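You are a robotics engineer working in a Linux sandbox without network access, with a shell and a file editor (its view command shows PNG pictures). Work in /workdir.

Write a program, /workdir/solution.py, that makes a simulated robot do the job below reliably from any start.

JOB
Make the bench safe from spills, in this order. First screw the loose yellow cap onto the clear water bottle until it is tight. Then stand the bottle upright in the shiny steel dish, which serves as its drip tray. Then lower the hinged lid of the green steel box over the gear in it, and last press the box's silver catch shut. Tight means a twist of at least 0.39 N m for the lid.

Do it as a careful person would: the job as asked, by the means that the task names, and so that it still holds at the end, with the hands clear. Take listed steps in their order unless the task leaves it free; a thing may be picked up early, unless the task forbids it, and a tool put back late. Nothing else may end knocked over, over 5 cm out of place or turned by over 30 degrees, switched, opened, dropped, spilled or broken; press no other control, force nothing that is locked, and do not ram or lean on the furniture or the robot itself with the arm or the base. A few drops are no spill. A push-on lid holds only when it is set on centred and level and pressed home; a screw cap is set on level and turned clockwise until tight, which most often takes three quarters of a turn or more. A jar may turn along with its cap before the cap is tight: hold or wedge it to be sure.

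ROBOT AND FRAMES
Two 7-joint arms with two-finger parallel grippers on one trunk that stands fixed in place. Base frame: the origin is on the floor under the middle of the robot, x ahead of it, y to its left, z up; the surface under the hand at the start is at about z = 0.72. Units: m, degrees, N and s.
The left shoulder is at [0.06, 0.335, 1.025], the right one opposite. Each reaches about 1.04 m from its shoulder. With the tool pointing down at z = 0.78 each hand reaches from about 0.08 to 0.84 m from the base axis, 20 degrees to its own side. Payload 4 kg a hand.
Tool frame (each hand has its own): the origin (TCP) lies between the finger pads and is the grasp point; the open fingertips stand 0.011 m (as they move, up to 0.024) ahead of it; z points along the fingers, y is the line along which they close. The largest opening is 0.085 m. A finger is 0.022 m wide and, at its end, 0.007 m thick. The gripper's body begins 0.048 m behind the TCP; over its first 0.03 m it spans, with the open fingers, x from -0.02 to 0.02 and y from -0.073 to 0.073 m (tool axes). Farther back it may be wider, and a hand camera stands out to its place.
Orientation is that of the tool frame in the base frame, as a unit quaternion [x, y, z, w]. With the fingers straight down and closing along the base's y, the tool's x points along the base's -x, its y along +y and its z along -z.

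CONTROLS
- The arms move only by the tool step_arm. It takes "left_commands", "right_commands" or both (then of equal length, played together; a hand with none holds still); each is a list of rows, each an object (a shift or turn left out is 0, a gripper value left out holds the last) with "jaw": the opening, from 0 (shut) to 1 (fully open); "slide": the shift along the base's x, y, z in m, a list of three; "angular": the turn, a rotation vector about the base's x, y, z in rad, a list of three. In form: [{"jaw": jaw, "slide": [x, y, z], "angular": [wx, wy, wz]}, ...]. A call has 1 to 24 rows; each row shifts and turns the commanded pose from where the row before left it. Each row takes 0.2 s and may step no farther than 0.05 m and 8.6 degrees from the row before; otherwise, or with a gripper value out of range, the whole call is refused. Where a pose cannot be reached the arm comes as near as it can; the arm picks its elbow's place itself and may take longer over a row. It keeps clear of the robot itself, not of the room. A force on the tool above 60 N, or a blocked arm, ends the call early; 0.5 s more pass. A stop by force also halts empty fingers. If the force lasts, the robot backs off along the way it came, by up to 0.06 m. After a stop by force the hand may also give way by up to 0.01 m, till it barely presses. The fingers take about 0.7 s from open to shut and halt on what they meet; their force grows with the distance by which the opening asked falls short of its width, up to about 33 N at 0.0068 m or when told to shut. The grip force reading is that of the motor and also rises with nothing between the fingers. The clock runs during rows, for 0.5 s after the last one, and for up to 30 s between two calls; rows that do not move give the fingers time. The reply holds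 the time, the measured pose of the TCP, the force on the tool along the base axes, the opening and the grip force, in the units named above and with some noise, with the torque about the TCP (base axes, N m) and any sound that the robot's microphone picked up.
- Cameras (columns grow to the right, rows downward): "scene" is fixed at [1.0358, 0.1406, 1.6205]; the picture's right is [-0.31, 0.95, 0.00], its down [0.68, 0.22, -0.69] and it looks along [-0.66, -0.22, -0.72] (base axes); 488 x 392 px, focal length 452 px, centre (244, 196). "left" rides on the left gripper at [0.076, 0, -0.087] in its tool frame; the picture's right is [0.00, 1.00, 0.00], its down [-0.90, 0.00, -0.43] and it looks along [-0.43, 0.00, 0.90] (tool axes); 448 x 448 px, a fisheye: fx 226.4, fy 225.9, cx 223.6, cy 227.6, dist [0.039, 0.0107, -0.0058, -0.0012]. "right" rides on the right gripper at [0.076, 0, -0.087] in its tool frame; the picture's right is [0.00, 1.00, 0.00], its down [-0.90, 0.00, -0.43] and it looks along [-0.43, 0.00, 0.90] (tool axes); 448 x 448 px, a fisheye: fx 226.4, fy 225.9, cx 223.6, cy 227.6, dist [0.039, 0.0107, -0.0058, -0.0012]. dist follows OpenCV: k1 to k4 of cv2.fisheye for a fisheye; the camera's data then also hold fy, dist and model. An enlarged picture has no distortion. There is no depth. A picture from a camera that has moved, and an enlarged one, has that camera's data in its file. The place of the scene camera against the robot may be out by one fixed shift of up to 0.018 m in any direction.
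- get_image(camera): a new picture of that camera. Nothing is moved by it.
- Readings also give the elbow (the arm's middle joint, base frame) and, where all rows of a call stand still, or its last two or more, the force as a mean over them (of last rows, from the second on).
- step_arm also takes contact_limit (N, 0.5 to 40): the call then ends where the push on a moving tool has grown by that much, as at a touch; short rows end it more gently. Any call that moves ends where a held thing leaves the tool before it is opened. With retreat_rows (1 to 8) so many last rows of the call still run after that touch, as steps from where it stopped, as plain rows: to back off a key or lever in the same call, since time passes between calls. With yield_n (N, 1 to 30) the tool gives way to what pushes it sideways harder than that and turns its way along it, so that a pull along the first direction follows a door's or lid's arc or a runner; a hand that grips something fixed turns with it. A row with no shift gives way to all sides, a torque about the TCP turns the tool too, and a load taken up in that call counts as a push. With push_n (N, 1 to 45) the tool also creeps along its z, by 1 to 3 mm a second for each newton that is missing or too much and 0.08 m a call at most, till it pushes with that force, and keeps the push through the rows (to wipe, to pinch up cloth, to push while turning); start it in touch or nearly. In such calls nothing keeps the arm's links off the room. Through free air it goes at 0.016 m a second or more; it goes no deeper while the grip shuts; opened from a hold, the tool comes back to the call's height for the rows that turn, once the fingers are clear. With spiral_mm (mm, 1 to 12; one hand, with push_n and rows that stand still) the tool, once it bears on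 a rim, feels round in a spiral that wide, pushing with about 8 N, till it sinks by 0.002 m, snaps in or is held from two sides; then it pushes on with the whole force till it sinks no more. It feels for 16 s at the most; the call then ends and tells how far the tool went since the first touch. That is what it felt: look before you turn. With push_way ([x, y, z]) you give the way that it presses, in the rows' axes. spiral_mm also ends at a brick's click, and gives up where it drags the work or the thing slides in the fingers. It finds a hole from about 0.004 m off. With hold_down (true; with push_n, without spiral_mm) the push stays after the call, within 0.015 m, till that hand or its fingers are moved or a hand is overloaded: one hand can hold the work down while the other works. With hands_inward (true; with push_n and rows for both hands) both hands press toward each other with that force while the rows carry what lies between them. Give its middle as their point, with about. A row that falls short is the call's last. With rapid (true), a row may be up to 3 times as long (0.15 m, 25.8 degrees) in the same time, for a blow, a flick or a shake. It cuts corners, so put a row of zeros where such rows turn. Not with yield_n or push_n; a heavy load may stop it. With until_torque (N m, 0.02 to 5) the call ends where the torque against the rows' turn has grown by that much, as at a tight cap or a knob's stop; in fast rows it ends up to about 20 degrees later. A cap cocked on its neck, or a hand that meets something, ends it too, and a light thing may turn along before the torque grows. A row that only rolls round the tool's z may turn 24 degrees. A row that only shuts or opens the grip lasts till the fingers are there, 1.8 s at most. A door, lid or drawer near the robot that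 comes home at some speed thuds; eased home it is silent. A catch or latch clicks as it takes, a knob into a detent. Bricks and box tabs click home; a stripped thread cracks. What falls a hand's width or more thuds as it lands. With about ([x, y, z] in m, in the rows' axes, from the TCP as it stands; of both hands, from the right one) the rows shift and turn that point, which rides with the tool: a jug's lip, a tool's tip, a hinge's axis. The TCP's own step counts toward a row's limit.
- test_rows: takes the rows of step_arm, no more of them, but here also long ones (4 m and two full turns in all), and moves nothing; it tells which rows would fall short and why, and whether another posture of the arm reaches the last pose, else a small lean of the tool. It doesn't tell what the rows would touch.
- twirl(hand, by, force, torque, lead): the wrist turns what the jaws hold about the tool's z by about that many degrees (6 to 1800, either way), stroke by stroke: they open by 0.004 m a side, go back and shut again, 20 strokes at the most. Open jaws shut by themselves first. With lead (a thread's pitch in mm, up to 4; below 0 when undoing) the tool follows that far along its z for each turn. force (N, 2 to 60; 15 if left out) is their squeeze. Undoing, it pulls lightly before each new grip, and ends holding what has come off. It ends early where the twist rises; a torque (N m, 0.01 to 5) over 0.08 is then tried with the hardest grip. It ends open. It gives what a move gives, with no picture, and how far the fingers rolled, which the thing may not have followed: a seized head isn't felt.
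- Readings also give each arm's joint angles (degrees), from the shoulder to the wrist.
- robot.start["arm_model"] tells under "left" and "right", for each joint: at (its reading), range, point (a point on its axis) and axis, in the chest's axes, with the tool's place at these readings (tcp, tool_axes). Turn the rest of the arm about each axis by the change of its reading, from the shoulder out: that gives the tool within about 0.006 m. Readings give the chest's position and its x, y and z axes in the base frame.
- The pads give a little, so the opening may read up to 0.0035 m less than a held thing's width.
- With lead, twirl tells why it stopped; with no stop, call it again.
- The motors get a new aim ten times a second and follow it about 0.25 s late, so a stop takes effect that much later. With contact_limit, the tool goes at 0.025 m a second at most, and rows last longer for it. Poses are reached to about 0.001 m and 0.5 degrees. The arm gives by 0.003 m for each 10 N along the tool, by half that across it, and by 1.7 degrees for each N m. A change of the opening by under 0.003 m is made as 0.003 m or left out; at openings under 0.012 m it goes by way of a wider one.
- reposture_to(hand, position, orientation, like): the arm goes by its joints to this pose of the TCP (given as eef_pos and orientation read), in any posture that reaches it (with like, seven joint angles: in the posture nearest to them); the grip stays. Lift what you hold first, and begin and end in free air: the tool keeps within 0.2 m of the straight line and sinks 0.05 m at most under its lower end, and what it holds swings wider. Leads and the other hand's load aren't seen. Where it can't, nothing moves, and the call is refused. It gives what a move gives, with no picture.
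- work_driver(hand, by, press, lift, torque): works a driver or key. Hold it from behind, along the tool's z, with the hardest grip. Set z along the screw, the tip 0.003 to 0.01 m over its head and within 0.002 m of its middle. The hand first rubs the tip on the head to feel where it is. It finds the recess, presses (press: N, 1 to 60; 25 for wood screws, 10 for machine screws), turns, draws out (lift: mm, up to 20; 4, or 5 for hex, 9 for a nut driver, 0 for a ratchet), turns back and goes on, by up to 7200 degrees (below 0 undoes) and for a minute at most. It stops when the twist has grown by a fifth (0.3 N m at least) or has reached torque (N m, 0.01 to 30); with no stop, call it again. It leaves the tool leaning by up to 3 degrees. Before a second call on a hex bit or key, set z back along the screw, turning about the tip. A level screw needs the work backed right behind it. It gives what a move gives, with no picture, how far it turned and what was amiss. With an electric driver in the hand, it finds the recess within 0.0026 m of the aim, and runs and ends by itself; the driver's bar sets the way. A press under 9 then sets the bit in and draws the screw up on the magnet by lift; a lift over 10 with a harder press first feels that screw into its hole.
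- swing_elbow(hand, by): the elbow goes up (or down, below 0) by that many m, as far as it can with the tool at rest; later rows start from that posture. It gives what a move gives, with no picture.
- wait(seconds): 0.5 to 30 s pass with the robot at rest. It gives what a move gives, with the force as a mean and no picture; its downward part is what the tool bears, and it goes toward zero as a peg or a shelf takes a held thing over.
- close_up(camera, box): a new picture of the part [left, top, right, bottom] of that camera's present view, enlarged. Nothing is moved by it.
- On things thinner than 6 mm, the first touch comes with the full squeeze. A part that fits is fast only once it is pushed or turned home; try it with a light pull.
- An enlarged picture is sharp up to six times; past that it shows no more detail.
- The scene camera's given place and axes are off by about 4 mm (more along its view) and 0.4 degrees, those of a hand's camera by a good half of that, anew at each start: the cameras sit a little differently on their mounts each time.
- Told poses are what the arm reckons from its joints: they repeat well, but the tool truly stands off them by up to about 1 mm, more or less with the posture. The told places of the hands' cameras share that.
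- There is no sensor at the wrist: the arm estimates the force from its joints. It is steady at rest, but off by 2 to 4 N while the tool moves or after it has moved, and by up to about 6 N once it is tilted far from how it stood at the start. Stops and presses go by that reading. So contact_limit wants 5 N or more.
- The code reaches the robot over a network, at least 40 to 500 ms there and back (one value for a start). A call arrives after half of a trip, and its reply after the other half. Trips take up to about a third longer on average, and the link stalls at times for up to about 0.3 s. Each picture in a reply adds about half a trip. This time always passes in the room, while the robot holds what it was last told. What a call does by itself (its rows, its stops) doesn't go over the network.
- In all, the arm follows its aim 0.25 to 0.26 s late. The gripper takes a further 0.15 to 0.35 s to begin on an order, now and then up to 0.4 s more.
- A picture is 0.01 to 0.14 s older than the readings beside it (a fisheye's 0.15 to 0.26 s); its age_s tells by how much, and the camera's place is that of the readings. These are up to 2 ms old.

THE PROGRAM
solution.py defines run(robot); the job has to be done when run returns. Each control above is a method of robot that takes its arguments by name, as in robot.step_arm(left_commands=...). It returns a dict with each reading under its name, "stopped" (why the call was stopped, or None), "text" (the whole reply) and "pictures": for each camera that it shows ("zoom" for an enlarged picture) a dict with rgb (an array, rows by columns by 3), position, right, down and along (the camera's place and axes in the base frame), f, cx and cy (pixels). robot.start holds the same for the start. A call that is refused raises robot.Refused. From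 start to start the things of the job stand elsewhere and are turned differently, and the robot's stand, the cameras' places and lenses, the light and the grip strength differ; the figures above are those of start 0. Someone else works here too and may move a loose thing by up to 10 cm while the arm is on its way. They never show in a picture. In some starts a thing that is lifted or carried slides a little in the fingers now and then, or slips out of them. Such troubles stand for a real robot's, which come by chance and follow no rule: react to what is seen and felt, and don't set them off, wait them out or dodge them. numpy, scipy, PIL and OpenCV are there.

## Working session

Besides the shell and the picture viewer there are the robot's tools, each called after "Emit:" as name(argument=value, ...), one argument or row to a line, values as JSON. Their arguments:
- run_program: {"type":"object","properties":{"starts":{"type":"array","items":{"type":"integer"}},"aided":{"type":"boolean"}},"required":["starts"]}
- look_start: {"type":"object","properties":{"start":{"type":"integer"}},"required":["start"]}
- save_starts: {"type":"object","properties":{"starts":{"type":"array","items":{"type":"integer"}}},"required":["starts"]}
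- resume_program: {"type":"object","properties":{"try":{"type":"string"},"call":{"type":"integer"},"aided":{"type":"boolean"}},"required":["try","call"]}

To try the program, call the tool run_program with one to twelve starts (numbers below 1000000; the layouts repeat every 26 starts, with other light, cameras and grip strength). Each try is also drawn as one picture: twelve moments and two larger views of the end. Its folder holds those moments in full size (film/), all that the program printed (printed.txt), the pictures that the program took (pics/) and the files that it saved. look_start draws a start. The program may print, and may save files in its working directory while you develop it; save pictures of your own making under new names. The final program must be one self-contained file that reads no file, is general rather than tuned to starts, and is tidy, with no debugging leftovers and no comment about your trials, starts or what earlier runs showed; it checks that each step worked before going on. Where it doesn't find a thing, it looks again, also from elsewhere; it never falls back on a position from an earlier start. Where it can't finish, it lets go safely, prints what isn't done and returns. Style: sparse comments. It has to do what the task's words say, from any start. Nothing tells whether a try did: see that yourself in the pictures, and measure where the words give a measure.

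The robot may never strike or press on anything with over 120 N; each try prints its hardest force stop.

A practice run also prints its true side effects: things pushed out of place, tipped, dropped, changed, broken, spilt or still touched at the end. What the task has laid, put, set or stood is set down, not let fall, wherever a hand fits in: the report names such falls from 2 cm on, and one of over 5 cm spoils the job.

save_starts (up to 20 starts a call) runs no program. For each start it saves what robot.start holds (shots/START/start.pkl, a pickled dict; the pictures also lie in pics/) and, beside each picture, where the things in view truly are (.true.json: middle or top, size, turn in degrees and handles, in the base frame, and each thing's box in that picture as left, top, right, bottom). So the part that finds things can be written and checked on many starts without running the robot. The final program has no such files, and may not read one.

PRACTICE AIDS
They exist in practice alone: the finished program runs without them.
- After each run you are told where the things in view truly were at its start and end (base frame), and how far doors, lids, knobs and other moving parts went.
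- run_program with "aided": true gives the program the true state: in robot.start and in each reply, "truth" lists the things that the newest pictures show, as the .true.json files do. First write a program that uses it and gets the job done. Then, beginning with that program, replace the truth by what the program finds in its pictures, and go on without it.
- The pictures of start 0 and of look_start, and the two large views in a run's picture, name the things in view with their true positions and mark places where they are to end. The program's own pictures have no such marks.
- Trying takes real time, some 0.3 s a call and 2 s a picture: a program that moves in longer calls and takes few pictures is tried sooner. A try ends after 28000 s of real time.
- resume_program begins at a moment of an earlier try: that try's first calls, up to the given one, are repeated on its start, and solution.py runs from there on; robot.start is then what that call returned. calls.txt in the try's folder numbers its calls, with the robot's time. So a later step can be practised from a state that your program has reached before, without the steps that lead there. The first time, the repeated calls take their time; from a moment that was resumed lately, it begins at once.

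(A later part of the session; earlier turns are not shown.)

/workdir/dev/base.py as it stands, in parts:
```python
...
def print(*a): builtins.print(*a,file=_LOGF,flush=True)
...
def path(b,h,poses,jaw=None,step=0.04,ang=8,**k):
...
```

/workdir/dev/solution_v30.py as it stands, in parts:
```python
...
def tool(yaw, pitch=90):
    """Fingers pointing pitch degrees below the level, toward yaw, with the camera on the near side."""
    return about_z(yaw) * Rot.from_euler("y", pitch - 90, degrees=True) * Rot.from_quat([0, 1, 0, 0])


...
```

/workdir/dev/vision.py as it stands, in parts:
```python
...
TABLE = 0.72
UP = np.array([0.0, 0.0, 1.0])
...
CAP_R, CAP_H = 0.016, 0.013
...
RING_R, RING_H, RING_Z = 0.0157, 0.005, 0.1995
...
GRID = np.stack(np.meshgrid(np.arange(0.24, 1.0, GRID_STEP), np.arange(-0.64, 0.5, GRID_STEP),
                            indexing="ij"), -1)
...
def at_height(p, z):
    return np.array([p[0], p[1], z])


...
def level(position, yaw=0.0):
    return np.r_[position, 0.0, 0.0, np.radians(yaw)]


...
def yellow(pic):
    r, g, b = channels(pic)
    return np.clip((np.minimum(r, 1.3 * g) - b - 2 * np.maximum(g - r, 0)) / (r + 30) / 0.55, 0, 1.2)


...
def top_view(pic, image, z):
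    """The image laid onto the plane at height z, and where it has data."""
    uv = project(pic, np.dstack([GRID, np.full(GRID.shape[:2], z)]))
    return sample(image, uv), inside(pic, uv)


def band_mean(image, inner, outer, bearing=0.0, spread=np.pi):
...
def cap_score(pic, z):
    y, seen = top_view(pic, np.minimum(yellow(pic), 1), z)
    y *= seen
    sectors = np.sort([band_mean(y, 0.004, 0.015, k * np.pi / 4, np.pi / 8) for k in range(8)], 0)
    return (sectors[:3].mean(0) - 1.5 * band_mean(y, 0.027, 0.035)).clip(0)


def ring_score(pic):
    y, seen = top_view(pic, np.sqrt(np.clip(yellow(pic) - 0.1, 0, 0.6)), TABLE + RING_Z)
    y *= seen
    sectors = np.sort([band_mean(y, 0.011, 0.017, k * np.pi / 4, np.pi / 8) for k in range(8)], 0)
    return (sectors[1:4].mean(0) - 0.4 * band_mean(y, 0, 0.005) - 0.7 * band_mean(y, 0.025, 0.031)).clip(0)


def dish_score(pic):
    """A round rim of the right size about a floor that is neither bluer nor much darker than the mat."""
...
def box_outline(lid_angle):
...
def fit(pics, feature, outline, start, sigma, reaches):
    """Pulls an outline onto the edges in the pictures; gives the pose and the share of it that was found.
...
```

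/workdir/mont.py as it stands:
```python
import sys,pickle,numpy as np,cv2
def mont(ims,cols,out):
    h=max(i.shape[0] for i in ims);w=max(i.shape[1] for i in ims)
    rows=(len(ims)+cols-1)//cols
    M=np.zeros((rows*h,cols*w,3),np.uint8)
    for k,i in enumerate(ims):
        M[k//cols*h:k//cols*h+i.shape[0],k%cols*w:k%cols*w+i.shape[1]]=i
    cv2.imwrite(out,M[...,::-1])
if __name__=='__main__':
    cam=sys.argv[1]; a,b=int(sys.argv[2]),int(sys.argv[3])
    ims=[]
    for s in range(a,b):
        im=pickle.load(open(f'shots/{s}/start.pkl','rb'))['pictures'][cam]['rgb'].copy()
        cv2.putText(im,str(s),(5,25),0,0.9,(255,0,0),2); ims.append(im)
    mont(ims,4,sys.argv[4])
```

View /workdir/dev/o.png

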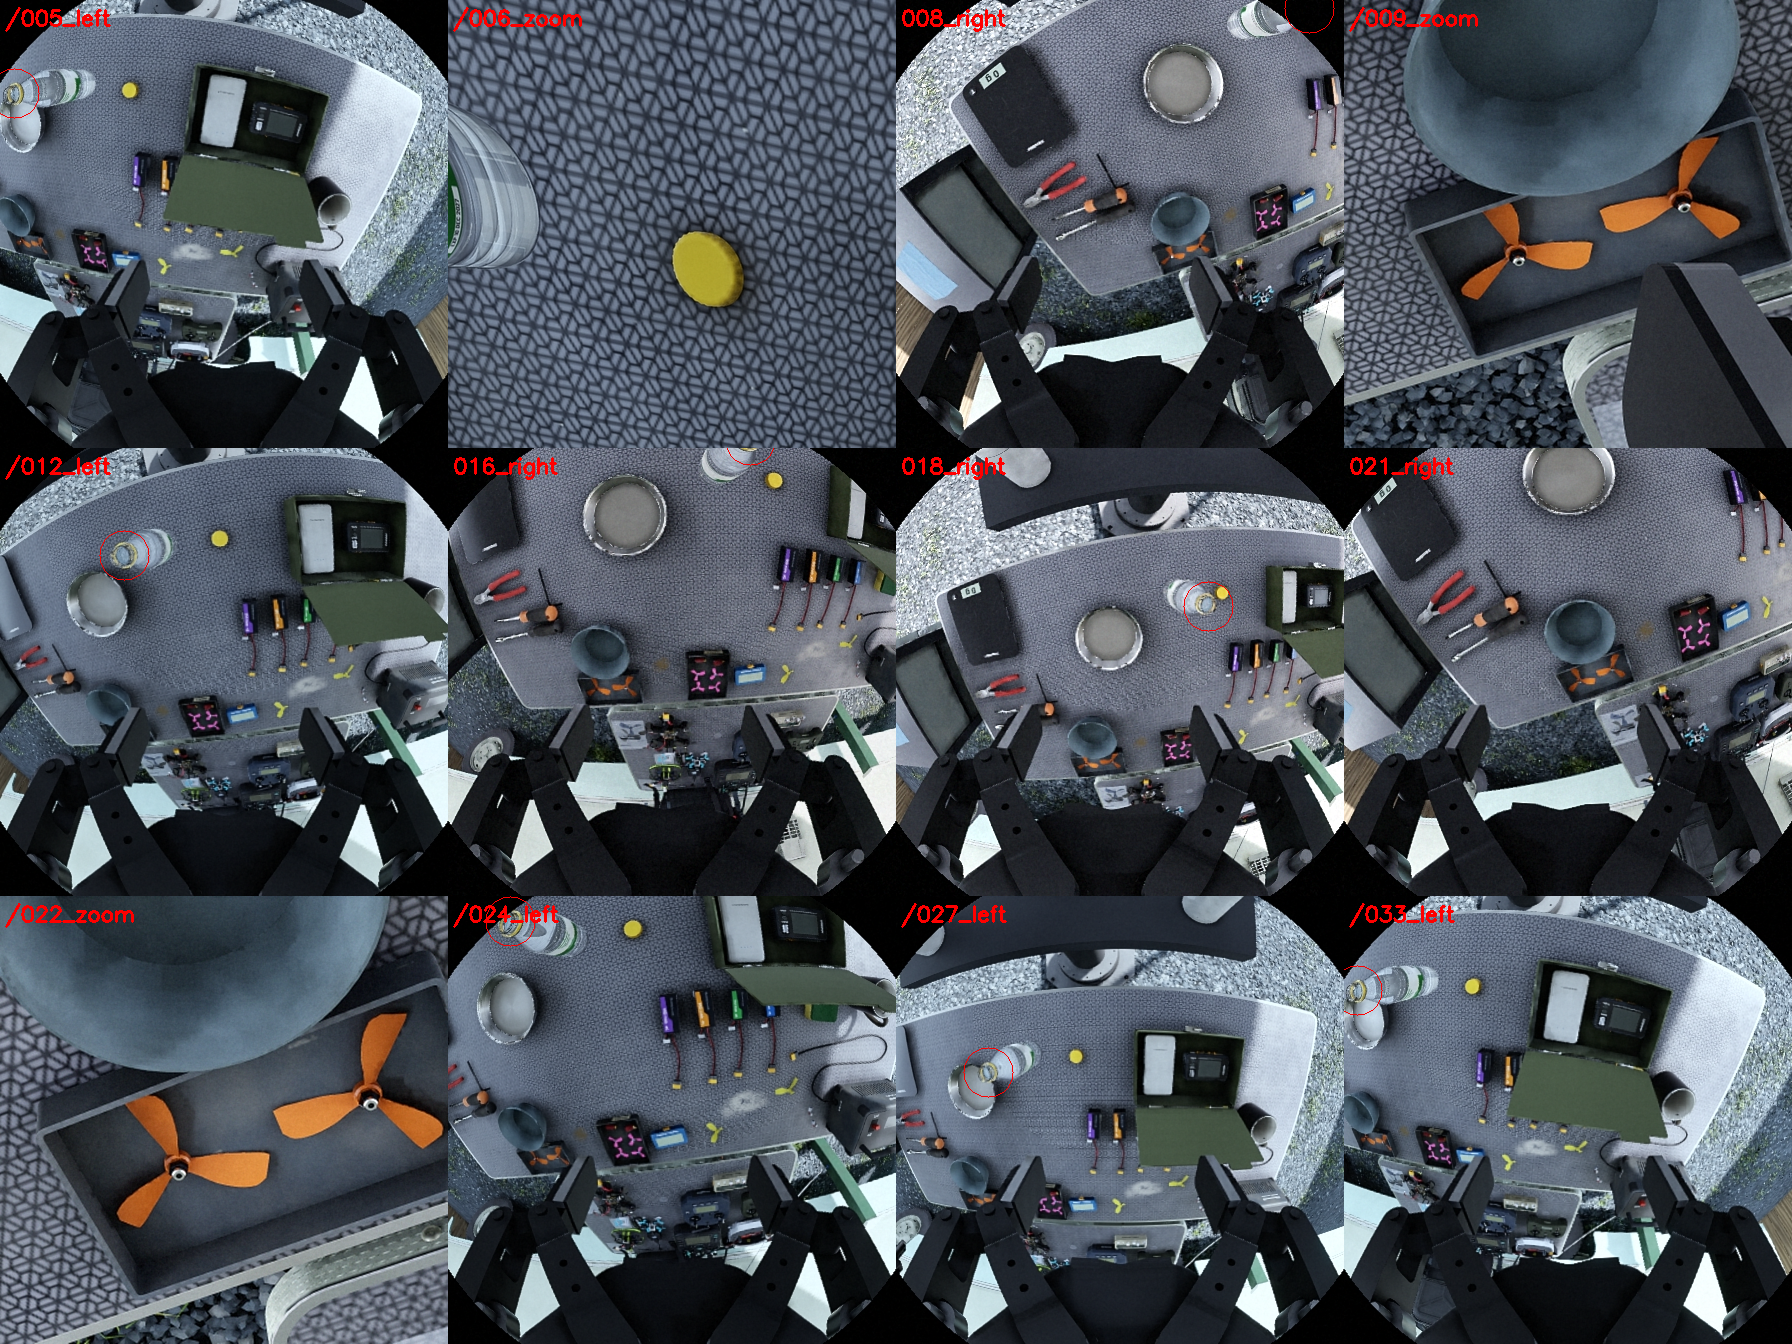

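View /workdir/dev/o2.png

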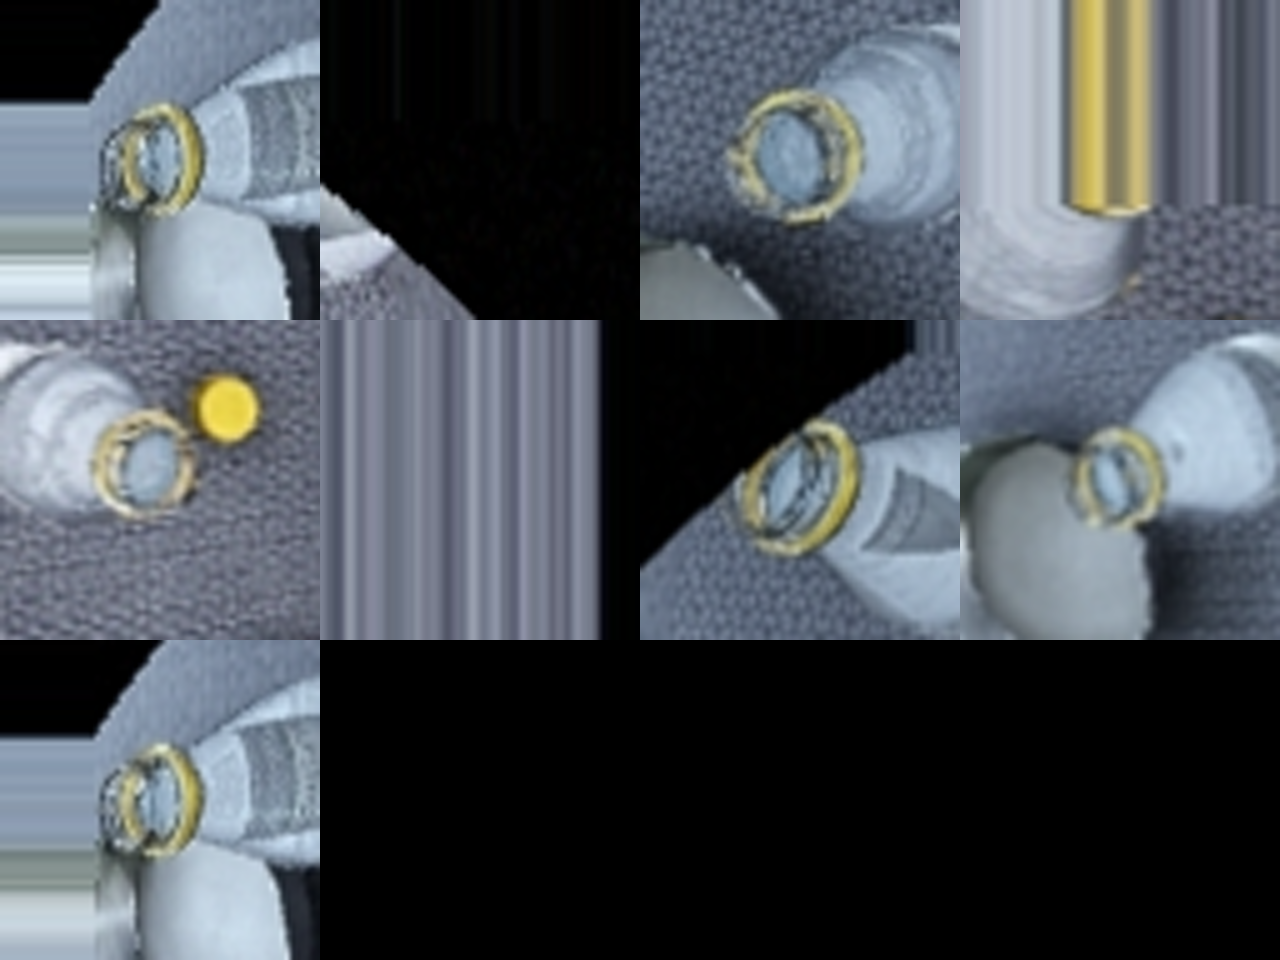

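```bash
cd /workdir && cat dev/marg.py; echo -----; cat dev/tv.py | head -40; echo ----; cat dev/lg.py; ls runs/026_start100; du -sh runs; nproc; free -g | head -2
```

```text
import sys,re,collections,numpy as np
D=collections.defaultdict(list)
for d in sys.argv[1:]:
    for l in open(d+'/dev.txt'):
        if l.startswith('FIT') and 'label' not in l:
            w=l.split(); k=w[1]
            if 'measure_cap' in k and 'rot [0. 0. 0.]' not in l: k+='(edge)'
            D[k].append((float(w[-1]),d.split('/')[-1].replace('start','')))
for k,v in sorted(D.items()):
    v.sort(); print(k,len(v),'med',v[len(v)//2][0],' '.join('%.2f@%s'%x for x in v[:5]) if 'search' not in k else np.histogram([x[0] for x in v],np.arange(0,1.11,.1))[0])
-----
import sys,glob,pickle,time
sys.path.insert(0,'/workdir/dev'); sys.path.insert(0,'/workdir')
from vision import *
from mont import mont
np.set_printoptions(precision=1,suppress=True,linewidth=200)
DIRS=sorted(glob.glob('/workdir/runs/017_*'))+['/workdir/runs/016_start1']
def logs(dirs=None):
    for d in dirs or DIRS:
        yield d.split('start')[-1],pickle.load(open(d+'/log.pkl','rb'))
def get(L,tag,k=-1):
    e=[e for e in L if e['tag']==tag]; return e[k] if e else None
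def C(e,n): return np.array(e['truth'][n]['centre'])
def draw(pic,outline,pose,im=None,col=(255,0,0)):
    im=pic['rgb'].copy() if im is None else im
    for u,v in edge_normals(pic,outline,pose)[1]: cv2.circle(im,(int(round(u*8)),int(round(v*8))),8,col,-1,shift=3)
    return im
def calib(L):
    Q=[];R=[]
    for tag in ['ring180','ring0']:
        e=get(L,tag+'_zoom',0); P=at_height(C(e,'water bottle'),TABLE+RING_Z)
        p,q=fit([e['pic']],yellow,ring_outline,level(P),[.01,.01,.01,0,0,0],[0.007,0.004,0.002,0.0012]); Q.append(p[:3]); R.append(Rot.from_quat(e['pose'][1]))
    neck=at_height(np.mean(Q,0),TABLE+RING_Z)
    return np.mean([r.inv().apply(neck-q) for r,q in zip(R,Q)],0),neck-P
def cp(e,t): return dict(e['pic'],position=e['pic']['position']+Rot.from_quat(e['pose'][1]).apply(t))
----
import sys,pickle,cv2,numpy as np
sys.path.insert(0,'/workdir')
from mont import mont
# usage: lg.py out cols tags(comma) dirs...
out,cols,tags=sys.argv[1],int(sys.argv[2]),sys.argv[3].split(',')
ims=[]
for d in sys.argv[4:]:
    L=pickle.load(open(d+'/log.pkl','rb'))
    for t in tags:
        e=[e for e in L if e['tag']==t]
        if not e: ims.append(np.zeros((448,448,3),np.uint8)); continue
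        im=e[-1]['pic']['rgb'].copy(); cv2.putText(im,d.split('_')[-1][5:]+' '+t,(5,18),0,0.6,(255,0,0),2); ims.append(im)
mont(ims,cols,out)
calls.txt
dev.txt
film
film.png
log.pkl
pics
printed.txt
solution.py
11G	runs
2
               total        used        free      shared  buff/cache   available
Mem:               3           0           3           0           0           3
```

```bash
cd /workdir && cat > dev/ds.py <<'EOF'
import sys,glob,json,pickle,os
sys.path.insert(0,'/workdir/dev')
import numpy as np, cv2
def mont(ims,cols,out):
    h=max(i.shape[0] for i in ims);w=max(i.shape[1] for i in ims)
    rows=(len(ims)+cols-1)//cols
    M=np.zeros((rows*h,cols*w,3),np.uint8)
    for k,i in enumerate(ims):
        M[k//cols*h:k//cols*h+i.shape[0],k%cols*w:k%cols*w+i.shape[1]]=i
    cv2.imwrite(out,M[...,::-1])
def load(p):
    d=json.load(open(p[:-4]+'.json')); d={k:np.array(v) if isinstance(v,list) else v for k,v in d.items()}
    d['rgb']=cv2.imread(p)[...,::-1].copy(); d['name']=os.path.basename(p)[:-4]; return d
LAY={}
for s in range(26):
    T={}
    for f in glob.glob(f'/workdir/shots/{s}/pics/*.true.json'):
        j=json.load(open(f)); j=j if isinstance(j,list) else j.get('things',j)
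        for t in j: T[t['name']]=t
    LAY[s]=T
def true(s,n): return np.array(LAY[s%26][n]['centre'])
RUNS={}
for d in sorted(glob.glob('/workdir/runs/0*')):
    n=int(os.path.basename(d)[:3]); s=int(d.split('start')[-1])
    if n in (26,28,29,30,39) or n>=43:
        if len(glob.glob(d+'/pics/*.png'))>20 and s not in RUNS: RUNS[s]=d
def survey(s,n=4):
    ps=[p for p in sorted(glob.glob(RUNS[s]+'/pics/*.png')) if '000_' not in p and 'zoom' not in p]
    return [load(p) for p in ps[:n]]
EOF
cat > dev/wb.py <<'EOF'
from ds import *
from vision import *
rows=[]
for s in sorted(RUNS):
    P=survey(s); b=at_height(true(s,'water bottle'),TABLE+RING_Z); c=cells_=None
    out=[];sc=[]
    for p in P:
        col,seen=top_view(p,p['rgb'].astype(np.float32),TABLE)
        m=np.median(col[seen],0); out.append(m)
        r=ring_score(p); sc.append(r[np.linalg.norm(GRID-b[:2],axis=-1)<0.012].max())
    out=np.array(out); ch=np.log(out[:,[0,2]]/out[:,[1]])
    rows.append((max(sc),s,np.round(sc,2),out[:,1].round(),(ch*100).round().astype(int).tolist()))
for r in sorted(rows,key=lambda r:r[0]): print(r[1],*r[2:])
EOF
cd dev && time python3 wb.py
```

```text
160 [0.06 0.   0.05 0.  ] [100. 109.  94.  97.] [[-12, 14], [-5, 12], [-12, 15], [-4, 11]]
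127 [0.26 0.13 0.25 0.24] [128.  97. 104.  91.] [[-3, 10], [-7, 12], [-3, 11], [-7, 13]]
134 [0.27 0.   0.2  0.  ] [117. 119.  99. 108.] [[-4, 8], [-2, 9], [-4, 10], [-2, 9]]
108 [0.15 0.   0.29 0.  ] [ 97.  99.  90. 102.] [[-3, 9], [0, 10], [-2, 10], [0, 9]]
138 [0.11 0.   0.29 0.05] [119. 165. 110. 149.] [[-1, 3], [3, 2], [-1, 4], [2, 2]]
136 [0.24 0.17 0.21 0.3 ] [124. 134. 122. 113.] [[-3, 12], [-4, 13], [-3, 13], [-5, 14]]
112 [0.12 0.   0.33 0.05] [112. 133.  99. 116.] [[-1, 3], [0, 6], [-1, 4], [1, 6]]
115 [0.   0.3  0.34 0.17] [105. 102. 103.  95.] [[-4, 10], [-2, 12], [-3, 10], [-2, 12]]
122 [0.   0.01 0.35 0.  ] [111. 106.  92. 116.] [[-2, 7], [1, 8], [-2, 9], [0, 7]]
142 [0.   0.35 0.25 0.21] [ 98. 106.  98.  99.] [[-5, 11], [-4, 9], [-5, 12], [-4, 9]]
119 [0.   0.35 0.17 0.14] [108. 115. 109. 105.] [[-7, 13], [-3, 11], [-7, 14], [-2, 10]]
157 [0.12 0.36 0.   0.21] [132. 132. 122. 130.] [[-5, 8], [-5, 8], [-5, 9], [-5, 8]]
162 [0.26 0.32 0.36 0.36] [121.  97. 121.  86.] [[-4, 9], [-4, 9], [-3, 9], [-4, 9]]
107 [0.   0.26 0.38 0.29] [ 98. 129.  92. 114.] [[-5, 9], [-2, 7], [-5, 9], [-2, 7]]
133 [0.   0.04 0.38 0.1 ] [116. 133. 113. 128.] [[-4, 9], [-4, 13], [-4, 11], [-4, 14]]
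114 [0.   0.38 0.36 0.36] [ 99. 108.  91.  99.] [[-7, 11], [-1, 9], [-7, 12], [-1, 9]]
156 [0.   0.39 0.03 0.36] [128. 128. 100. 118.] [[-6, 8], [-6, 9], [-7, 9], [-6, 9]]
141 [0.   0.4  0.37 0.29] [108. 109. 107. 102.] [[0, 15], [2, 10], [0, 15], [2, 10]]
125 [0.31 0.4  0.   0.39] [115. 111. 101. 110.] [[1, 6], [-3, 6], [0, 7], [-2, 5]]
103 [0.25 0.26 0.33 0.41] [111.  91. 101.  77.] [[-3, 7], [-5, 8], [-3, 7], [-6, 8]]
128 [0.   0.25 0.41 0.34] [100. 117.  93. 107.] [[-2, 7], [-2, 7], [-2, 8], [-2, 7]]
102 [0.   0.   0.42 0.05] [115. 112. 113.  95.] [[-2, 7], [-10, 12], [-2, 7], [-11, 12]]
117 [0.13 0.42 0.31 0.3 ] [125. 134. 115. 128.] [[-6, 11], [-7, 8], [-6, 11], [-6, 8]]
17 [0.   0.41 0.42 0.33] [110.  98. 105. 100.] [[-1, 5], [1, 4], [-1, 6], [1, 4]]
145 [0.   0.29 0.43 0.1 ] [127. 117. 125. 105.] [[1, 5], [-6, 11], [1, 6], [-6, 10]]
113 [0.27 0.   0.43 0.36] [115. 117. 101. 101.] [[-3, 11], [-2, 11], [-3, 12], [-2, 11]]
130 [0.   0.39 0.   0.43] [110. 115.  88. 101.] [[-1, 10], [-1, 8], [-1, 11], [-2, 8]]
151 [0.34 0.43 0.   0.4 ] [112.  97. 110. 101.] [[-1, 8], [-1, 10], [-1, 9], [0, 9]]
110 [0.29 0.24 0.44 0.34] [106. 118. 105. 114.] [[-5, 7], [-5, 9], [-4, 8], [-5, 9]]
101 [0.25 0.31 0.2  0.44] [118. 133. 118. 118.] [[1, 10], [-1, 10], [2, 11], [-1, 11]]
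161 [0.   0.37 0.44 0.31] [ 83. 100.  84. 109.] [[-1, 6], [2, 7], [-1, 7], [2, 6]]
140 [0.   0.42 0.44 0.43] [122. 107. 123. 113.] [[-3, 5], [1, 5], [-2, 6], [1, 5]]
121 [0.   0.31 0.44 0.23] [101. 116.  94.  97.] [[1, 4], [-2, 6], [0, 5], [-2, 6]]
155 [0.23 0.27 0.23 0.44] [124. 112. 119. 122.] [[-3, 7], [-7, 8], [-4, 7], [-7, 8]]
105 [0.33 0.45 0.   0.45] [118. 143. 112. 118.] [[3, 4], [4, 5], [3, 5], [4, 5]]
118 [0.28 0.45 0.41 0.35] [113. 104. 115. 101.] [[-5, 7], [-3, 5], [-5, 8], [-2, 5]]
131 [0.2  0.45 0.   0.37] [120. 120. 113. 115.] [[-4, 4], [0, 6], [-4, 4], [0, 6]]
116 [0.   0.4  0.46 0.22] [ 93. 109.  97. 105.] [[-2, 8], [-2, 10], [-2, 8], [-2, 10]]
163 [0.42 0.46 0.34 0.1 ] [ 94. 112.  99. 115.] [[-2, 7], [-5, 10], [-2, 8], [-5, 10]]
126 [0.27 0.36 0.45 0.46] [131. 131. 108. 116.] [[1, 4], [2, 6], [2, 4], [2, 6]]
152 [0.22 0.36 0.35 0.47] [121. 134. 117. 122.] [[-4, 10], [-2, 6], [-4, 11], [-2, 7]]
159 [0.   0.16 0.48 0.23] [120. 134. 107. 111.] [[2, 9], [-4, 10], [2, 9], [-4, 10]]
129 [0.09 0.33 0.17 0.48] [152. 146. 121. 130.] [[-7, 10], [-4, 9], [-8, 11], [-4, 9]]
144 [0.37 0.48 0.39 0.39] [109. 110. 107. 100.] [[-1, 3], [-2, 3], [0, 3], [-1, 3]]
123 [0.   0.34 0.48 0.18] [119. 125. 110. 113.] [[1, 3], [-3, 6], [1, 4], [-3, 6]]
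100 [0.31 0.37 0.5  0.5 ] [103. 127. 100. 114.] [[0, 8], [2, 6], [0, 8], [2, 5]]
147 [0.   0.39 0.5  0.27] [117. 114.  96. 103.] [[4, 6], [0, 7], [4, 7], [1, 7]]
139 [0.44 0.   0.5  0.5 ] [105. 109. 104. 107.] [[-2, 7], [9, 2], [-1, 8], [10, 1]]
137 [0.29 0.5  0.2  0.23] [123. 114. 116. 118.] [[-6, 9], [-3, 5], [-5, 10], [-2, 5]]
135 [0.   0.24 0.5  0.24] [ 99. 104.  90.  98.] [[0, 4], [18, -6], [0, 5], [18, -6]]
148 [0.   0.   0.51 0.  ] [121. 133. 107. 110.] [[3, 0], [1, 1], [3, 0], [1, 0]]
146 [0.37 0.46 0.52 0.32] [101. 128.  97. 105.] [[0, 5], [0, 7], [1, 6], [0, 6]]
143 [0.18 0.46 0.5  0.52] [117. 118. 109. 123.] [[-6, 8], [0, 5], [-6, 9], [0, 5]]
109 [0.   0.41 0.52 0.4 ] [132. 119. 117. 108.] [[1, 1], [2, 1], [1, 2], [2, 1]]
104 [0.   0.52 0.   0.49] [ 97. 119.  99. 107.] [[-2, 7], [-2, 8], [-3, 7], [-2, 8]]
154 [0.   0.25 0.52 0.36] [120. 109. 103. 100.] [[1, 5], [0, 7], [1, 5], [0, 7]]
132 [0.26 0.52 0.   0.51] [128. 125. 101. 111.] [[3, 1], [3, 1], [3, 2], [4, 0]]
153 [0.29 0.49 0.23 0.52] [112. 109.  99. 110.] [[-1, 5], [1, 5], [-1, 5], [2, 5]]
124 [0.47 0.36 0.53 0.38] [125. 145. 106. 130.] [[0, 4], [2, 6], [0, 4], [3, 6]]
149 [0.   0.53 0.48 0.4 ] [101. 107.  87.  98.] [[0, 5], [6, 5], [1, 7], [6, 4]]
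150 [0.54 0.4  0.52 0.35] [107. 123.  97. 103.] [[-1, 3], [-3, 7], [0, 4], [-3, 7]]
26 [0.   0.51 0.02 0.54] [115. 120. 113.  97.] [[-1, 6], [4, 2], [-1, 6], [4, 2]]
120 [0.38 0.46 0.54 0.33] [105. 112. 101.  93.] [[0, 3], [-1, 5], [1, 4], [-1, 5]]
158 [0.17 0.56 0.   0.52] [110. 118. 104. 105.] [[-3, 10], [4, 4], [-3, 10], [5, 4]]
106 [0.25 0.56 0.   0.51] [ 95. 114. 100. 101.] [[1, 3], [2, 4], [2, 4], [3, 3]]
111 [0.46 0.56 0.33 0.37] [107. 116.  97. 109.] [[-3, 5], [1, 4], [-3, 6], [2, 3]]
real	0m43.014s
user	0m38.927s
sys	0m4.171s
```

```bash
cd /workdir/dev && python3 - <<'EOF'
from ds import *
ims=[]
for s,k in [(135,0),(135,1),(135,3),(139,1),(102,1),(160,0),(149,1),(119,0)]:
    p=survey(s)[k]; im=p['rgb'].copy(); cv2.putText(im,f"{s} {p['name']}",(5,20),0,0.7,(255,0,0),2); ims.append(im)
mont(ims,4,'o.png')
EOF
```

```text
(no output)
```

View /workdir/dev/o.png

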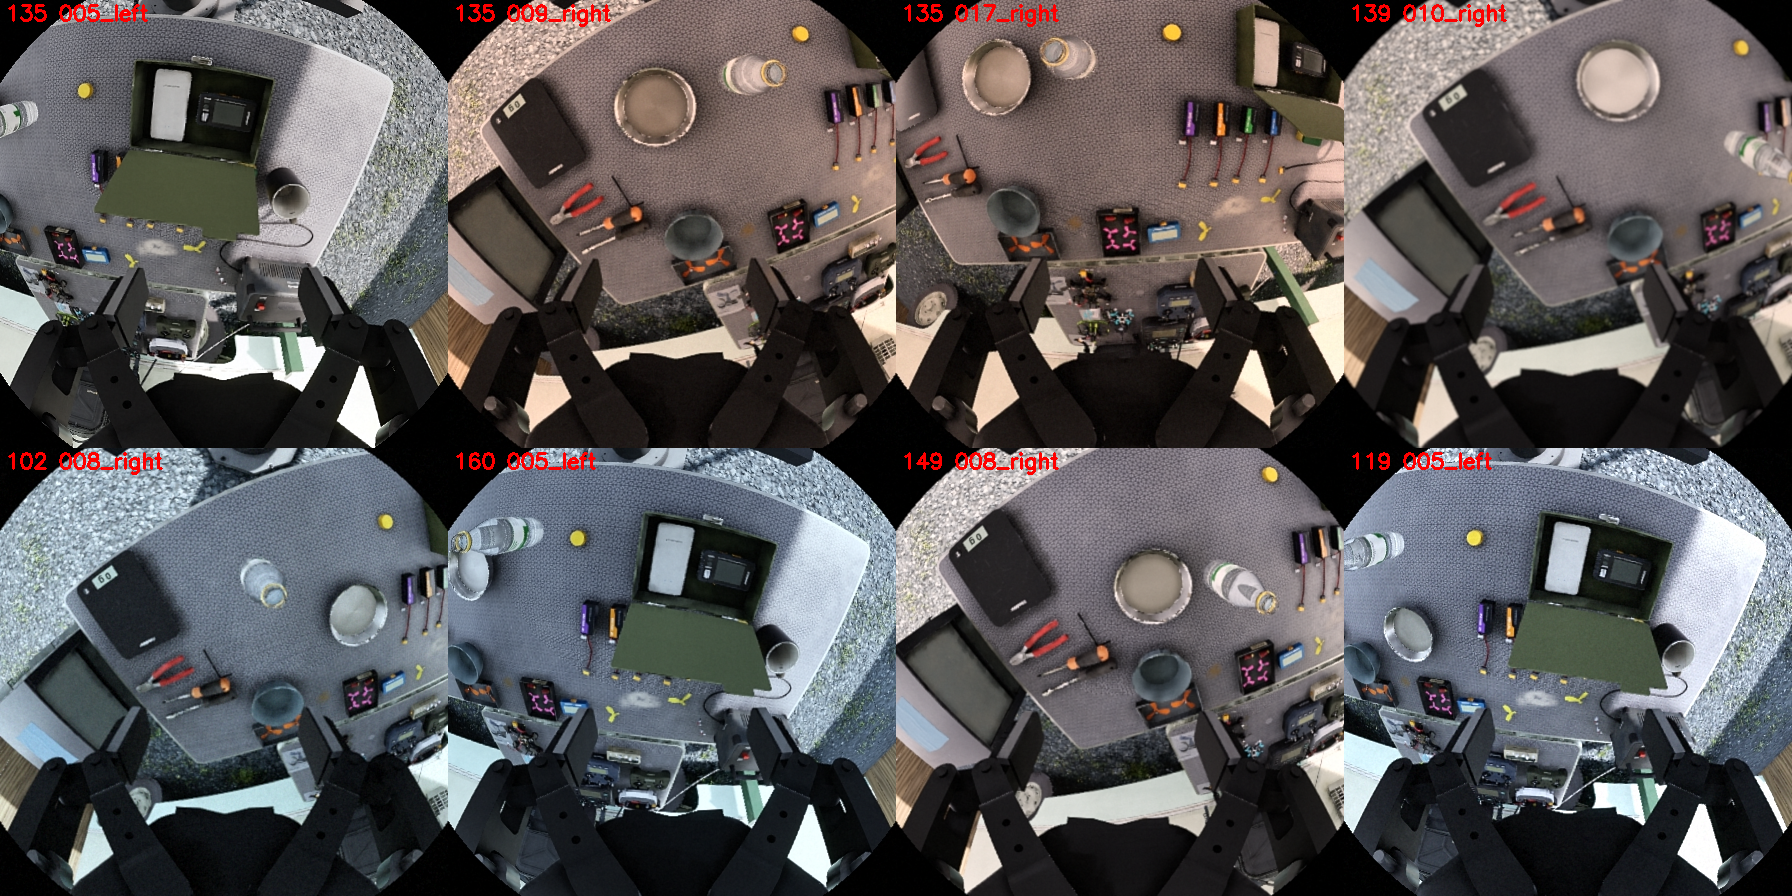

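```bash
cd /workdir/dev && cat > wb2.py <<'EOF'
from ds import *
from vision import *
def gains(p,ref):
    col,seen=top_view(p,p['rgb'].astype(np.float32),TABLE)
    m=np.median(col[seen],0); return np.array(ref)*m[1]/m
def bal(p,g): return dict(p,rgb=p['rgb']*g.astype(np.float32))
def split(sc,xy,r=0.012,far=0.04):
    d=np.linalg.norm(GRID-xy[:2],axis=-1); return sc[d<r].max(),sc[d>far].max()
if __name__=='__main__':
  for name,ref in [('raw',None),('typ',[0.99,1,1.05]),('neutral',[1,1,1])]:
    R=[]
    for s in sorted(RUNS):
        P=survey(s)
        if ref: G=[gains(p,ref) for p in P[:2]]; P=[bal(p,G['right' in p['name']]) for p in P]
        b,c,d=(true(s,n) if n in LAY[s%26] else None for n in('water bottle','lid','steel parts dish'))
        ring=np.array([split(ring_score(p),b) for p in P])
        cap=np.array([split(cap_score(p,TABLE+CAP_H/2),c) for p in P]) if c is not None else np.full((4,2),np.nan)
        dish=split(np.sort([dish_score(p) for p in P],0)[-2:].mean(0),d,0.008)
        R.append([s,ring[:,0].max(),np.sort(ring[:,0])[-2],ring[:,1].max(),cap[:,0].max(),*dish])
    R=np.array(R); print(name)
    for k,n,sg in[(1,'ring best',1),(2,'ring 2nd',1),(3,'ring false',-1),(4,'cap',1),(5,'dish',1),(6,'dish false',-1)]:
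        o=np.argsort(sg*R[:,k])[:7]; print('  ',n,'med %.2f'%np.nanmedian(R[:,k]),' '.join('%.2f@%d'%(R[i,k],R[i,0]) for i in o))
EOF
time python3 wb2.py
```

```text
raw
   ring best med 0.44 0.06@160 0.26@127 0.27@134 0.29@108 0.29@138 0.30@136 0.33@112
   ring 2nd med 0.36 0.00@148 0.01@122 0.05@160 0.05@102 0.10@133 0.11@138 0.12@112
   ring false med 0.20 0.28@139 0.26@148 0.25@106 0.25@138 0.25@149 0.25@147 0.25@109
   cap med 0.96 0.93@152 0.93@138 0.94@159 0.95@134 0.95@123 0.95@133 0.96@26
   dish med 0.61 0.52@100 0.52@137 0.53@163 0.53@111 0.53@118 0.54@104 0.54@161
   dish false med 0.31 0.35@123 0.34@119 0.34@134 0.34@160 0.34@149 0.33@151 0.33@145
typ
   ring best med 0.48 0.26@138 0.30@112 0.36@134 0.36@108 0.37@148 0.39@105 0.40@122
   ring 2nd med 0.43 0.00@148 0.01@122 0.10@138 0.10@112 0.18@108 0.27@160 0.29@109
   ring false med 0.21 0.26@138 0.25@148 0.24@113 0.24@157 0.24@106 0.23@131 0.23@107
   cap med 0.97 0.87@138 0.95@152 0.96@109 0.96@100 0.96@26 0.96@120 0.96@111
   dish med 0.61 0.51@100 0.52@137 0.53@163 0.53@111 0.54@118 0.54@104 0.54@161
   dish false med 0.31 0.35@123 0.35@119 0.34@160 0.34@134 0.33@149 0.33@163 0.33@151
neutral
   ring best med 0.54 0.37@138 0.39@134 0.40@112 0.45@108 0.47@148 0.47@105 0.48@102
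   ring 2nd med 0.48 0.00@148 0.00@122 0.13@138 0.14@112 0.19@108 0.26@160 0.39@134
   ring false med 0.24 0.28@153 0.28@157 0.28@131 0.28@118 0.28@127 0.28@138 0.28@139
   cap med 0.98 0.91@138 0.96@100 0.97@152 0.97@26 0.97@109 0.97@120 0.97@111
   dish med 0.61 0.51@100 0.52@137 0.53@163 0.53@111 0.54@118 0.54@104 0.54@161
   dish false med 0.31 0.35@123 0.35@119 0.35@163 0.34@108 0.34@160 0.34@134 0.33@149
real	4m2.519s
user	3m38.795s
sys	0m24.772s
```

```bash
cd /workdir/dev && cat > wb3.py <<'EOF'
import re,collections
from ds import *
import importlib.util
spec=importlib.util.spec_from_file_location('S','/workdir/dev/solution_v30.py'); S=importlib.util.module_from_spec(spec); spec.loader.exec_module(S)
from vision import *
from wb2 import gains,bal
def vec(t): return np.array([float(x) for x in t.split()])
def arr(p): return {k:np.asarray(v) if isinstance(v,list) else v for k,v in p.items()}
D=collections.defaultdict(list)
for s in sorted(RUNS):
    d=RUNS[s]
    if not os.path.exists(d+'/log.pkl'): continue
    L=pickle.load(open(d+'/log.pkl','rb'))
    G={c:gains(arr(next(e for e in L if e['cam']==c)['pic']),[1,1,1]) for c in('left','right')}
    cnt=collections.Counter()
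    for l in open(d+'/dev.txt'):
        job=None
        if l.startswith('FIT'):
            m=re.match(r'FIT (\S+) (\d+) (\w+) \[(.*?)\] d \[(.*?)\] rot \[(.*?)\] q (\S+)',l)
            tag,i,f,p,dd,rot,q=m.groups(); i=int(i); p=vec(p); q=float(q); e=L[i]; k=tag.split('/')[-1]; st=p-vec(dd)/1000
            if k=='measure_neck': job=(k,[i],yellow,ring_outline,level(st),[.01,.01,.01,0,0,0],[0.012,*S.CLOSE_ROUNDS])
            elif k=='cap_on_neck': job=(k,[i],yellow,cap_top_outline,level(st),[.004,.004,.004,0,0,0],S.CLOSE_ROUNDS)
            elif k=='cap_in_hand': job=(k,[i],yellow,cap_outline,np.r_[st,(Rot.from_quat(e['pose'][1])*S.tool(0).inv()).as_rotvec()],[0.006,0.002,0.006,0,0.2,0],[0.012,*S.CLOSE_ROUNDS])
            elif k=='measure_top' and 'search' not in tag: job=(tag,[i],yellow,capped_outline if st[2]>0.926 else ring_outline,level(st),S.LOOSE,S.ALL_ROUNDS)
            elif k=='catch_is_shut': job=(k,[i],not_olive,tongue_outline,level(st,0),[0.003,0.003,0,0,0,0.3],[0.005,0.003,0.002,0.0015])
            elif k=='measure_box' and q>0.3:
                idx=[i-1,i] if 'view_box' in tag else [i]
                best=max((0,105),key=lambda a:fit([arr(L[j]['pic']) for j in idx],olive,box_outline(a),level(p),[.02,.02,0,0,0,.1],[0.007])[1])
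                job=(tag+str(best),idx,olive,box_outline(best),level(p+[0.005,-0.005,0]),[.02,.02,0,0,0,.1],[0.02,0.012,0.007])
        elif l.startswith('SEAT') and not l.startswith('SEAT 99'):
            w=l.split(); i=int(w[2]); e=L[i]; up=Rot.from_quat(e['pose'][1])*S.tool(0,30).inv(); sl=float(w[1].split('/')[0])/1000
            job=('label',[i],label,label_outline,np.r_[np.array(e['pose'][0])-up.apply(sl*UP),up.as_rotvec()],[0.004,0.003,0.012,.12,.12,0],[0.018,0.01,0.005,0.002])
        if not job: continue
        cnt[job[0]]+=1
        if cnt[job[0]]>(2 if job[0]=='label' else 4): continue
        P=[arr(L[j]['pic']) for j in job[1]]; g=G[L[job[1][0]]['cam']]
        a,qa=fit(P,*job[2:]); b,qb=fit([bal(p,g) for p in P],*job[2:])
        D[job[0]].append([s,qa,qb,*((b[:3]-a[:3])*1000),np.degrees((Rot.from_rotvec(a[3:]).inv()*Rot.from_rotvec(b[3:])).magnitude())])
for k,v in sorted(D.items()):
    v=np.array(v); print(k,len(v))
    for c,n in((1,'raw'),(2,'bal')):
        o=np.argsort(v[:,c])[:5]; print('   ',n,'med %.2f'%np.median(v[:,c]),' '.join('%.2f@%d'%(v[i,c],v[i,0]) for i in o))
    print('    shift mean',v[:,3:].mean(0).round(2),'max',np.abs(v[:,3:]).max(0).round(2))
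EOF
time timeout 570 python3 wb3.py
```

```text
bottle_stands/measure_top 52
    raw med 0.90 0.00@111 0.77@125 0.77@134 0.80@127 0.80@113
    bal med 0.91 0.00@111 0.77@113 0.77@125 0.77@134 0.80@127
    shift mean [-0.08 -0.12 -0.05  0.  ] max [1.05 1.77 0.64 0.  ]
cap_in_hand 213
    raw med 0.76 0.58@131 0.60@105 0.60@113 0.60@113 0.60@146
    bal med 0.76 0.58@146 0.60@120 0.61@132 0.62@105 0.62@112
    shift mean [-0.11 -0.1   0.26  0.34] max [1.41 1.1  3.24 3.62]
cap_on_neck 106
    raw med 1.00 0.79@112 0.84@105 0.87@130 0.87@130 0.87@148
    bal med 1.00 0.84@105 0.87@112 0.87@148 0.87@132 0.87@148
    shift mean [-0.05 -0.04  0.12  0.  ] max [0.22 0.23 0.46 0.  ]
catch_is_shut 52
    raw med 1.00 0.62@116 0.92@128 0.96@122 1.00@17 1.00@102
    bal med 1.00 0.62@116 0.75@128 0.83@122 0.83@150 0.88@107
    shift mean [-0.13 -0.04  0.    0.63] max [0.6  0.44 0.   2.48]
check_box_in_place/measure_box0 61
    raw med 0.55 0.42@141 0.44@131 0.44@144 0.45@112 0.47@134
    bal med 0.56 0.41@131 0.44@144 0.47@112 0.47@115 0.47@130
    shift mean [-0.38 -0.19  0.    0.06] max [1.75 1.94 0.   0.27]
check_box_in_place/measure_box105 43
    raw med 0.78 0.61@113 0.62@116 0.62@137 0.64@101 0.65@127
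    bal med 0.84 0.70@131 0.72@116 0.75@130 0.77@128 0.79@104
    shift mean [ 0.02 -0.78  0.    0.21] max [1.1  3.67 0.   1.17]
grip_bottle/bottle_stands/measure_top 216
    raw med 0.86 0.75@109 0.75@109 0.75@109 0.75@133 0.75@142
    bal med 0.86 0.75@109 0.75@109 0.75@109 0.75@133 0.77@144
    shift mean [-0.05 -0.16 -0.08  0.  ] max [1.57 1.95 0.88 0.  ]
label 84
    raw med 0.92 0.77@139 0.82@135 0.84@139 0.84@135 0.87@113
    bal med 0.92 0.87@113 0.87@117 0.87@117 0.87@120 0.87@120
    shift mean [ 0.01 -0.05 -0.09  0.25] max [0.28 0.58 0.28 0.61]
locate_bottle/measure_bottle/measure_top 69
    raw med 1.00 0.98@110 1.00@17 1.00@100 1.00@26 1.00@102
    bal med 1.00 0.98@110 1.00@17 1.00@100 1.00@26 1.00@102
    shift mean [-0.25 -0.03  0.26  0.  ] max [0.82 0.15 0.9  0.  ]
measure_neck 114
    raw med 0.90 0.83@106 0.83@120 0.86@100 0.86@146 0.88@102
    bal med 0.90 0.81@120 0.83@146 0.86@132 0.88@101 0.88@109
    shift mean [-0.   -0.    0.04  0.  ] max [0.13 0.13 0.44 0.  ]
survey/measure_box0 70
    raw med 0.00 0.00@17 0.00@26 0.00@100 0.00@101 0.00@102
    bal med 0.00 0.00@17 0.00@26 0.00@100 0.00@101 0.00@102
    shift mean [0. 0. 0. 0.] max [0. 0. 0. 0.]
survey/measure_box105 12
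    raw med 0.16 0.08@103 0.12@111 0.12@111 0.13@111 0.15@145
    bal med 0.16 0.08@103 0.12@111 0.12@111 0.13@111 0.15@145
    shift mean [-0.49 -0.44  0.    0.33] max [3.59 1.95 0.   0.83]
view_box/measure_box0 115
    raw med 0.66 0.34@148 0.35@148 0.39@114 0.39@114 0.44@110
    bal med 0.67 0.33@148 0.36@115 0.36@148 0.36@115 0.38@101
    shift mean [0.13 0.03 0.   0.13] max [7.99 4.76 0.   1.44]
view_box/measure_box105 91
    raw med 0.68 0.51@127 0.51@102 0.52@102 0.53@127 0.54@134
    bal med 0.68 0.45@115 0.45@115 0.48@102 0.49@102 0.52@101
    shift mean [-0.25  0.06  0.    0.23] max [3.46 3.17 0.   1.18]
real	1m28.510s
user	1m25.585s
sys	0m2.365s
```

```bash
cd /workdir/dev && sed -i 's/\[1,1,1\]) for c in/[0.98,1,1.05]) for c in/' wb3.py && (timeout 570 python3 wb3.py | grep -v "^survey" > wb3.out &) ; cat > wb4.py <<'EOF'
from ds import *
from vision import *
from wb2 import gains,bal,split
def ring2(pic):
    y, seen = top_view(pic, np.sqrt(np.minimum(yellow(pic), 0.6)), TABLE + RING_Z)
    y *= seen
    sectors = np.sort([band_mean(y, 0.011, 0.017, k * np.pi / 4, np.pi / 8) for k in range(8)], 0)
    return (sectors[1:4].mean(0) - 0.4 * band_mean(y, 0, 0.005) - 0.7 * band_mean(y, 0.025, 0.031)).clip(0)
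R=[]
for s in sorted(RUNS):
    P=survey(s); G=[gains(p,[0.98,1,1.05]) for p in P[:2]]; P=[bal(p,G['right' in p['name']]) for p in P]
    ring=np.array([split(ring2(p),true(s,'water bottle')) for p in P])
    R.append([s,ring[:,0].max(),np.sort(ring[:,0])[-2],ring[:,1].max()])
R=np.array(R)
for k,n,sg in[(1,'ring best',1),(2,'ring 2nd',1),(3,'ring false',-1)]:
    o=np.argsort(sg*R[:,k])[:7]; print('  ',n,'med %.2f'%np.nanmedian(R[:,k]),' '.join('%.2f@%d'%(R[i,k],R[i,0]) for i in o))
EOF
python3 wb4.py; sleep 75; cat wb3.out
```

```text
   ring best med 0.55 0.37@138 0.40@112 0.41@134 0.46@108 0.48@105 0.48@148 0.49@132
   ring 2nd med 0.49 0.00@148 0.01@122 0.13@138 0.14@112 0.21@108 0.27@160 0.39@109
   ring false med 0.29 0.34@138 0.33@159 0.32@148 0.32@157 0.31@109 0.31@133 0.31@124
bottle_stands/measure_top 52
    raw med 0.90 0.00@111 0.77@125 0.77@134 0.80@127 0.80@113
    bal med 0.90 0.00@111 0.77@113 0.77@125 0.77@134 0.80@127
    shift mean [-0.04 -0.02 -0.01  0.  ] max [0.54 2.22 0.79 0.  ]
cap_in_hand 213
    raw med 0.76 0.58@131 0.60@105 0.60@113 0.60@113 0.60@146
    bal med 0.78 0.57@131 0.58@113 0.60@146 0.61@105 0.61@130
    shift mean [-0.02 -0.02  0.05  0.24] max [1.31 1.06 3.09 3.18]
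cap_on_neck 106
    raw med 1.00 0.79@112 0.84@105 0.87@130 0.87@130 0.87@148
    bal med 1.00 0.76@112 0.76@132 0.79@148 0.82@105 0.82@120
    shift mean [-0.01 -0.01  0.02  0.  ] max [0.22 0.26 0.36 0.  ]
catch_is_shut 52
    raw med 1.00 0.62@116 0.92@128 0.96@122 1.00@17 1.00@102
    bal med 1.00 0.67@116 0.88@128 0.92@122 0.92@150 0.96@127
    shift mean [-0.02  0.01  0.    0.24] max [0.12 0.3  0.   1.17]
check_box_in_place/measure_box0 61
    raw med 0.55 0.42@141 0.44@131 0.44@144 0.45@112 0.47@134
    bal med 0.56 0.44@144 0.44@131 0.48@112 0.48@116 0.50@130
    shift mean [-0.11 -0.02  0.    0.05] max [0.86 1.21 0.   0.14]
check_box_in_place/measure_box105 43
    raw med 0.78 0.61@113 0.62@116 0.62@137 0.64@101 0.65@127
    bal med 0.82 0.68@116 0.73@125 0.75@128 0.75@143 0.76@150
    shift mean [-0.   -0.25  0.    0.16] max [0.81 2.19 0.   0.93]
grip_bottle/bottle_stands/measure_top 216
    raw med 0.86 0.75@109 0.75@109 0.75@109 0.75@133 0.75@142
    bal med 0.86 0.75@109 0.75@109 0.75@109 0.75@133 0.77@118
    shift mean [-0.01 -0.05 -0.03  0.  ] max [0.85 2.14 0.59 0.  ]
label 84
    raw med 0.92 0.77@139 0.82@135 0.84@139 0.84@135 0.87@113
    bal med 0.92 0.85@120 0.87@113 0.87@120 0.87@117 0.87@139
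    shift mean [-0.02 -0.09 -0.01  0.15] max [0.33 0.49 0.16 0.46]
locate_bottle/measure_bottle/measure_top 69
    raw med 1.00 0.98@110 1.00@17 1.00@100 1.00@26 1.00@102
    bal med 1.00 0.98@110 1.00@17 1.00@100 1.00@26 1.00@102
    shift mean [-0.07 -0.01  0.07  0.  ] max [0.69 0.11 0.81 0.  ]
measure_neck 114
    raw med 0.90 0.83@106 0.83@120 0.86@100 0.86@146 0.88@102
    bal med 0.90 0.83@120 0.86@100 0.88@100 0.88@101 0.88@102
    shift mean [-0.01 -0.01  0.06  0.  ] max [0.13 0.12 0.43 0.  ]
    raw med 0.00 0.00@17 0.00@26 0.00@100 0.00@101 0.00@102
    bal med 0.00 0.00@17 0.00@26 0.00@100 0.00@101 0.00@102
    shift mean [0. 0. 0. 0.] max [0. 0. 0. 0.]
    raw med 0.16 0.08@103 0.12@111 0.12@111 0.13@111 0.15@145
    bal med 0.16 0.08@103 0.12@111 0.12@111 0.13@111 0.15@145
    shift mean [-0.49 -0.27  0.    0.16] max [3.98 1.79 0.   0.53]
view_box/measure_box0 115
    raw med 0.66 0.34@148 0.35@148 0.39@114 0.39@114 0.44@110
    bal med 0.67 0.39@148 0.39@148 0.44@134 0.44@134 0.45@148
    shift mean [ 0.18 -0.14  0.    0.07] max [7.16 4.5  0.   0.45]
view_box/measure_box105 91
    raw med 0.68 0.51@127 0.51@102 0.52@102 0.53@127 0.54@134
    bal med 0.68 0.51@101 0.51@102 0.52@102 0.53@101 0.54@115
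    shift mean [-0.07  0.06  0.    0.11] max [3.61 2.7  0.   1.04]
```

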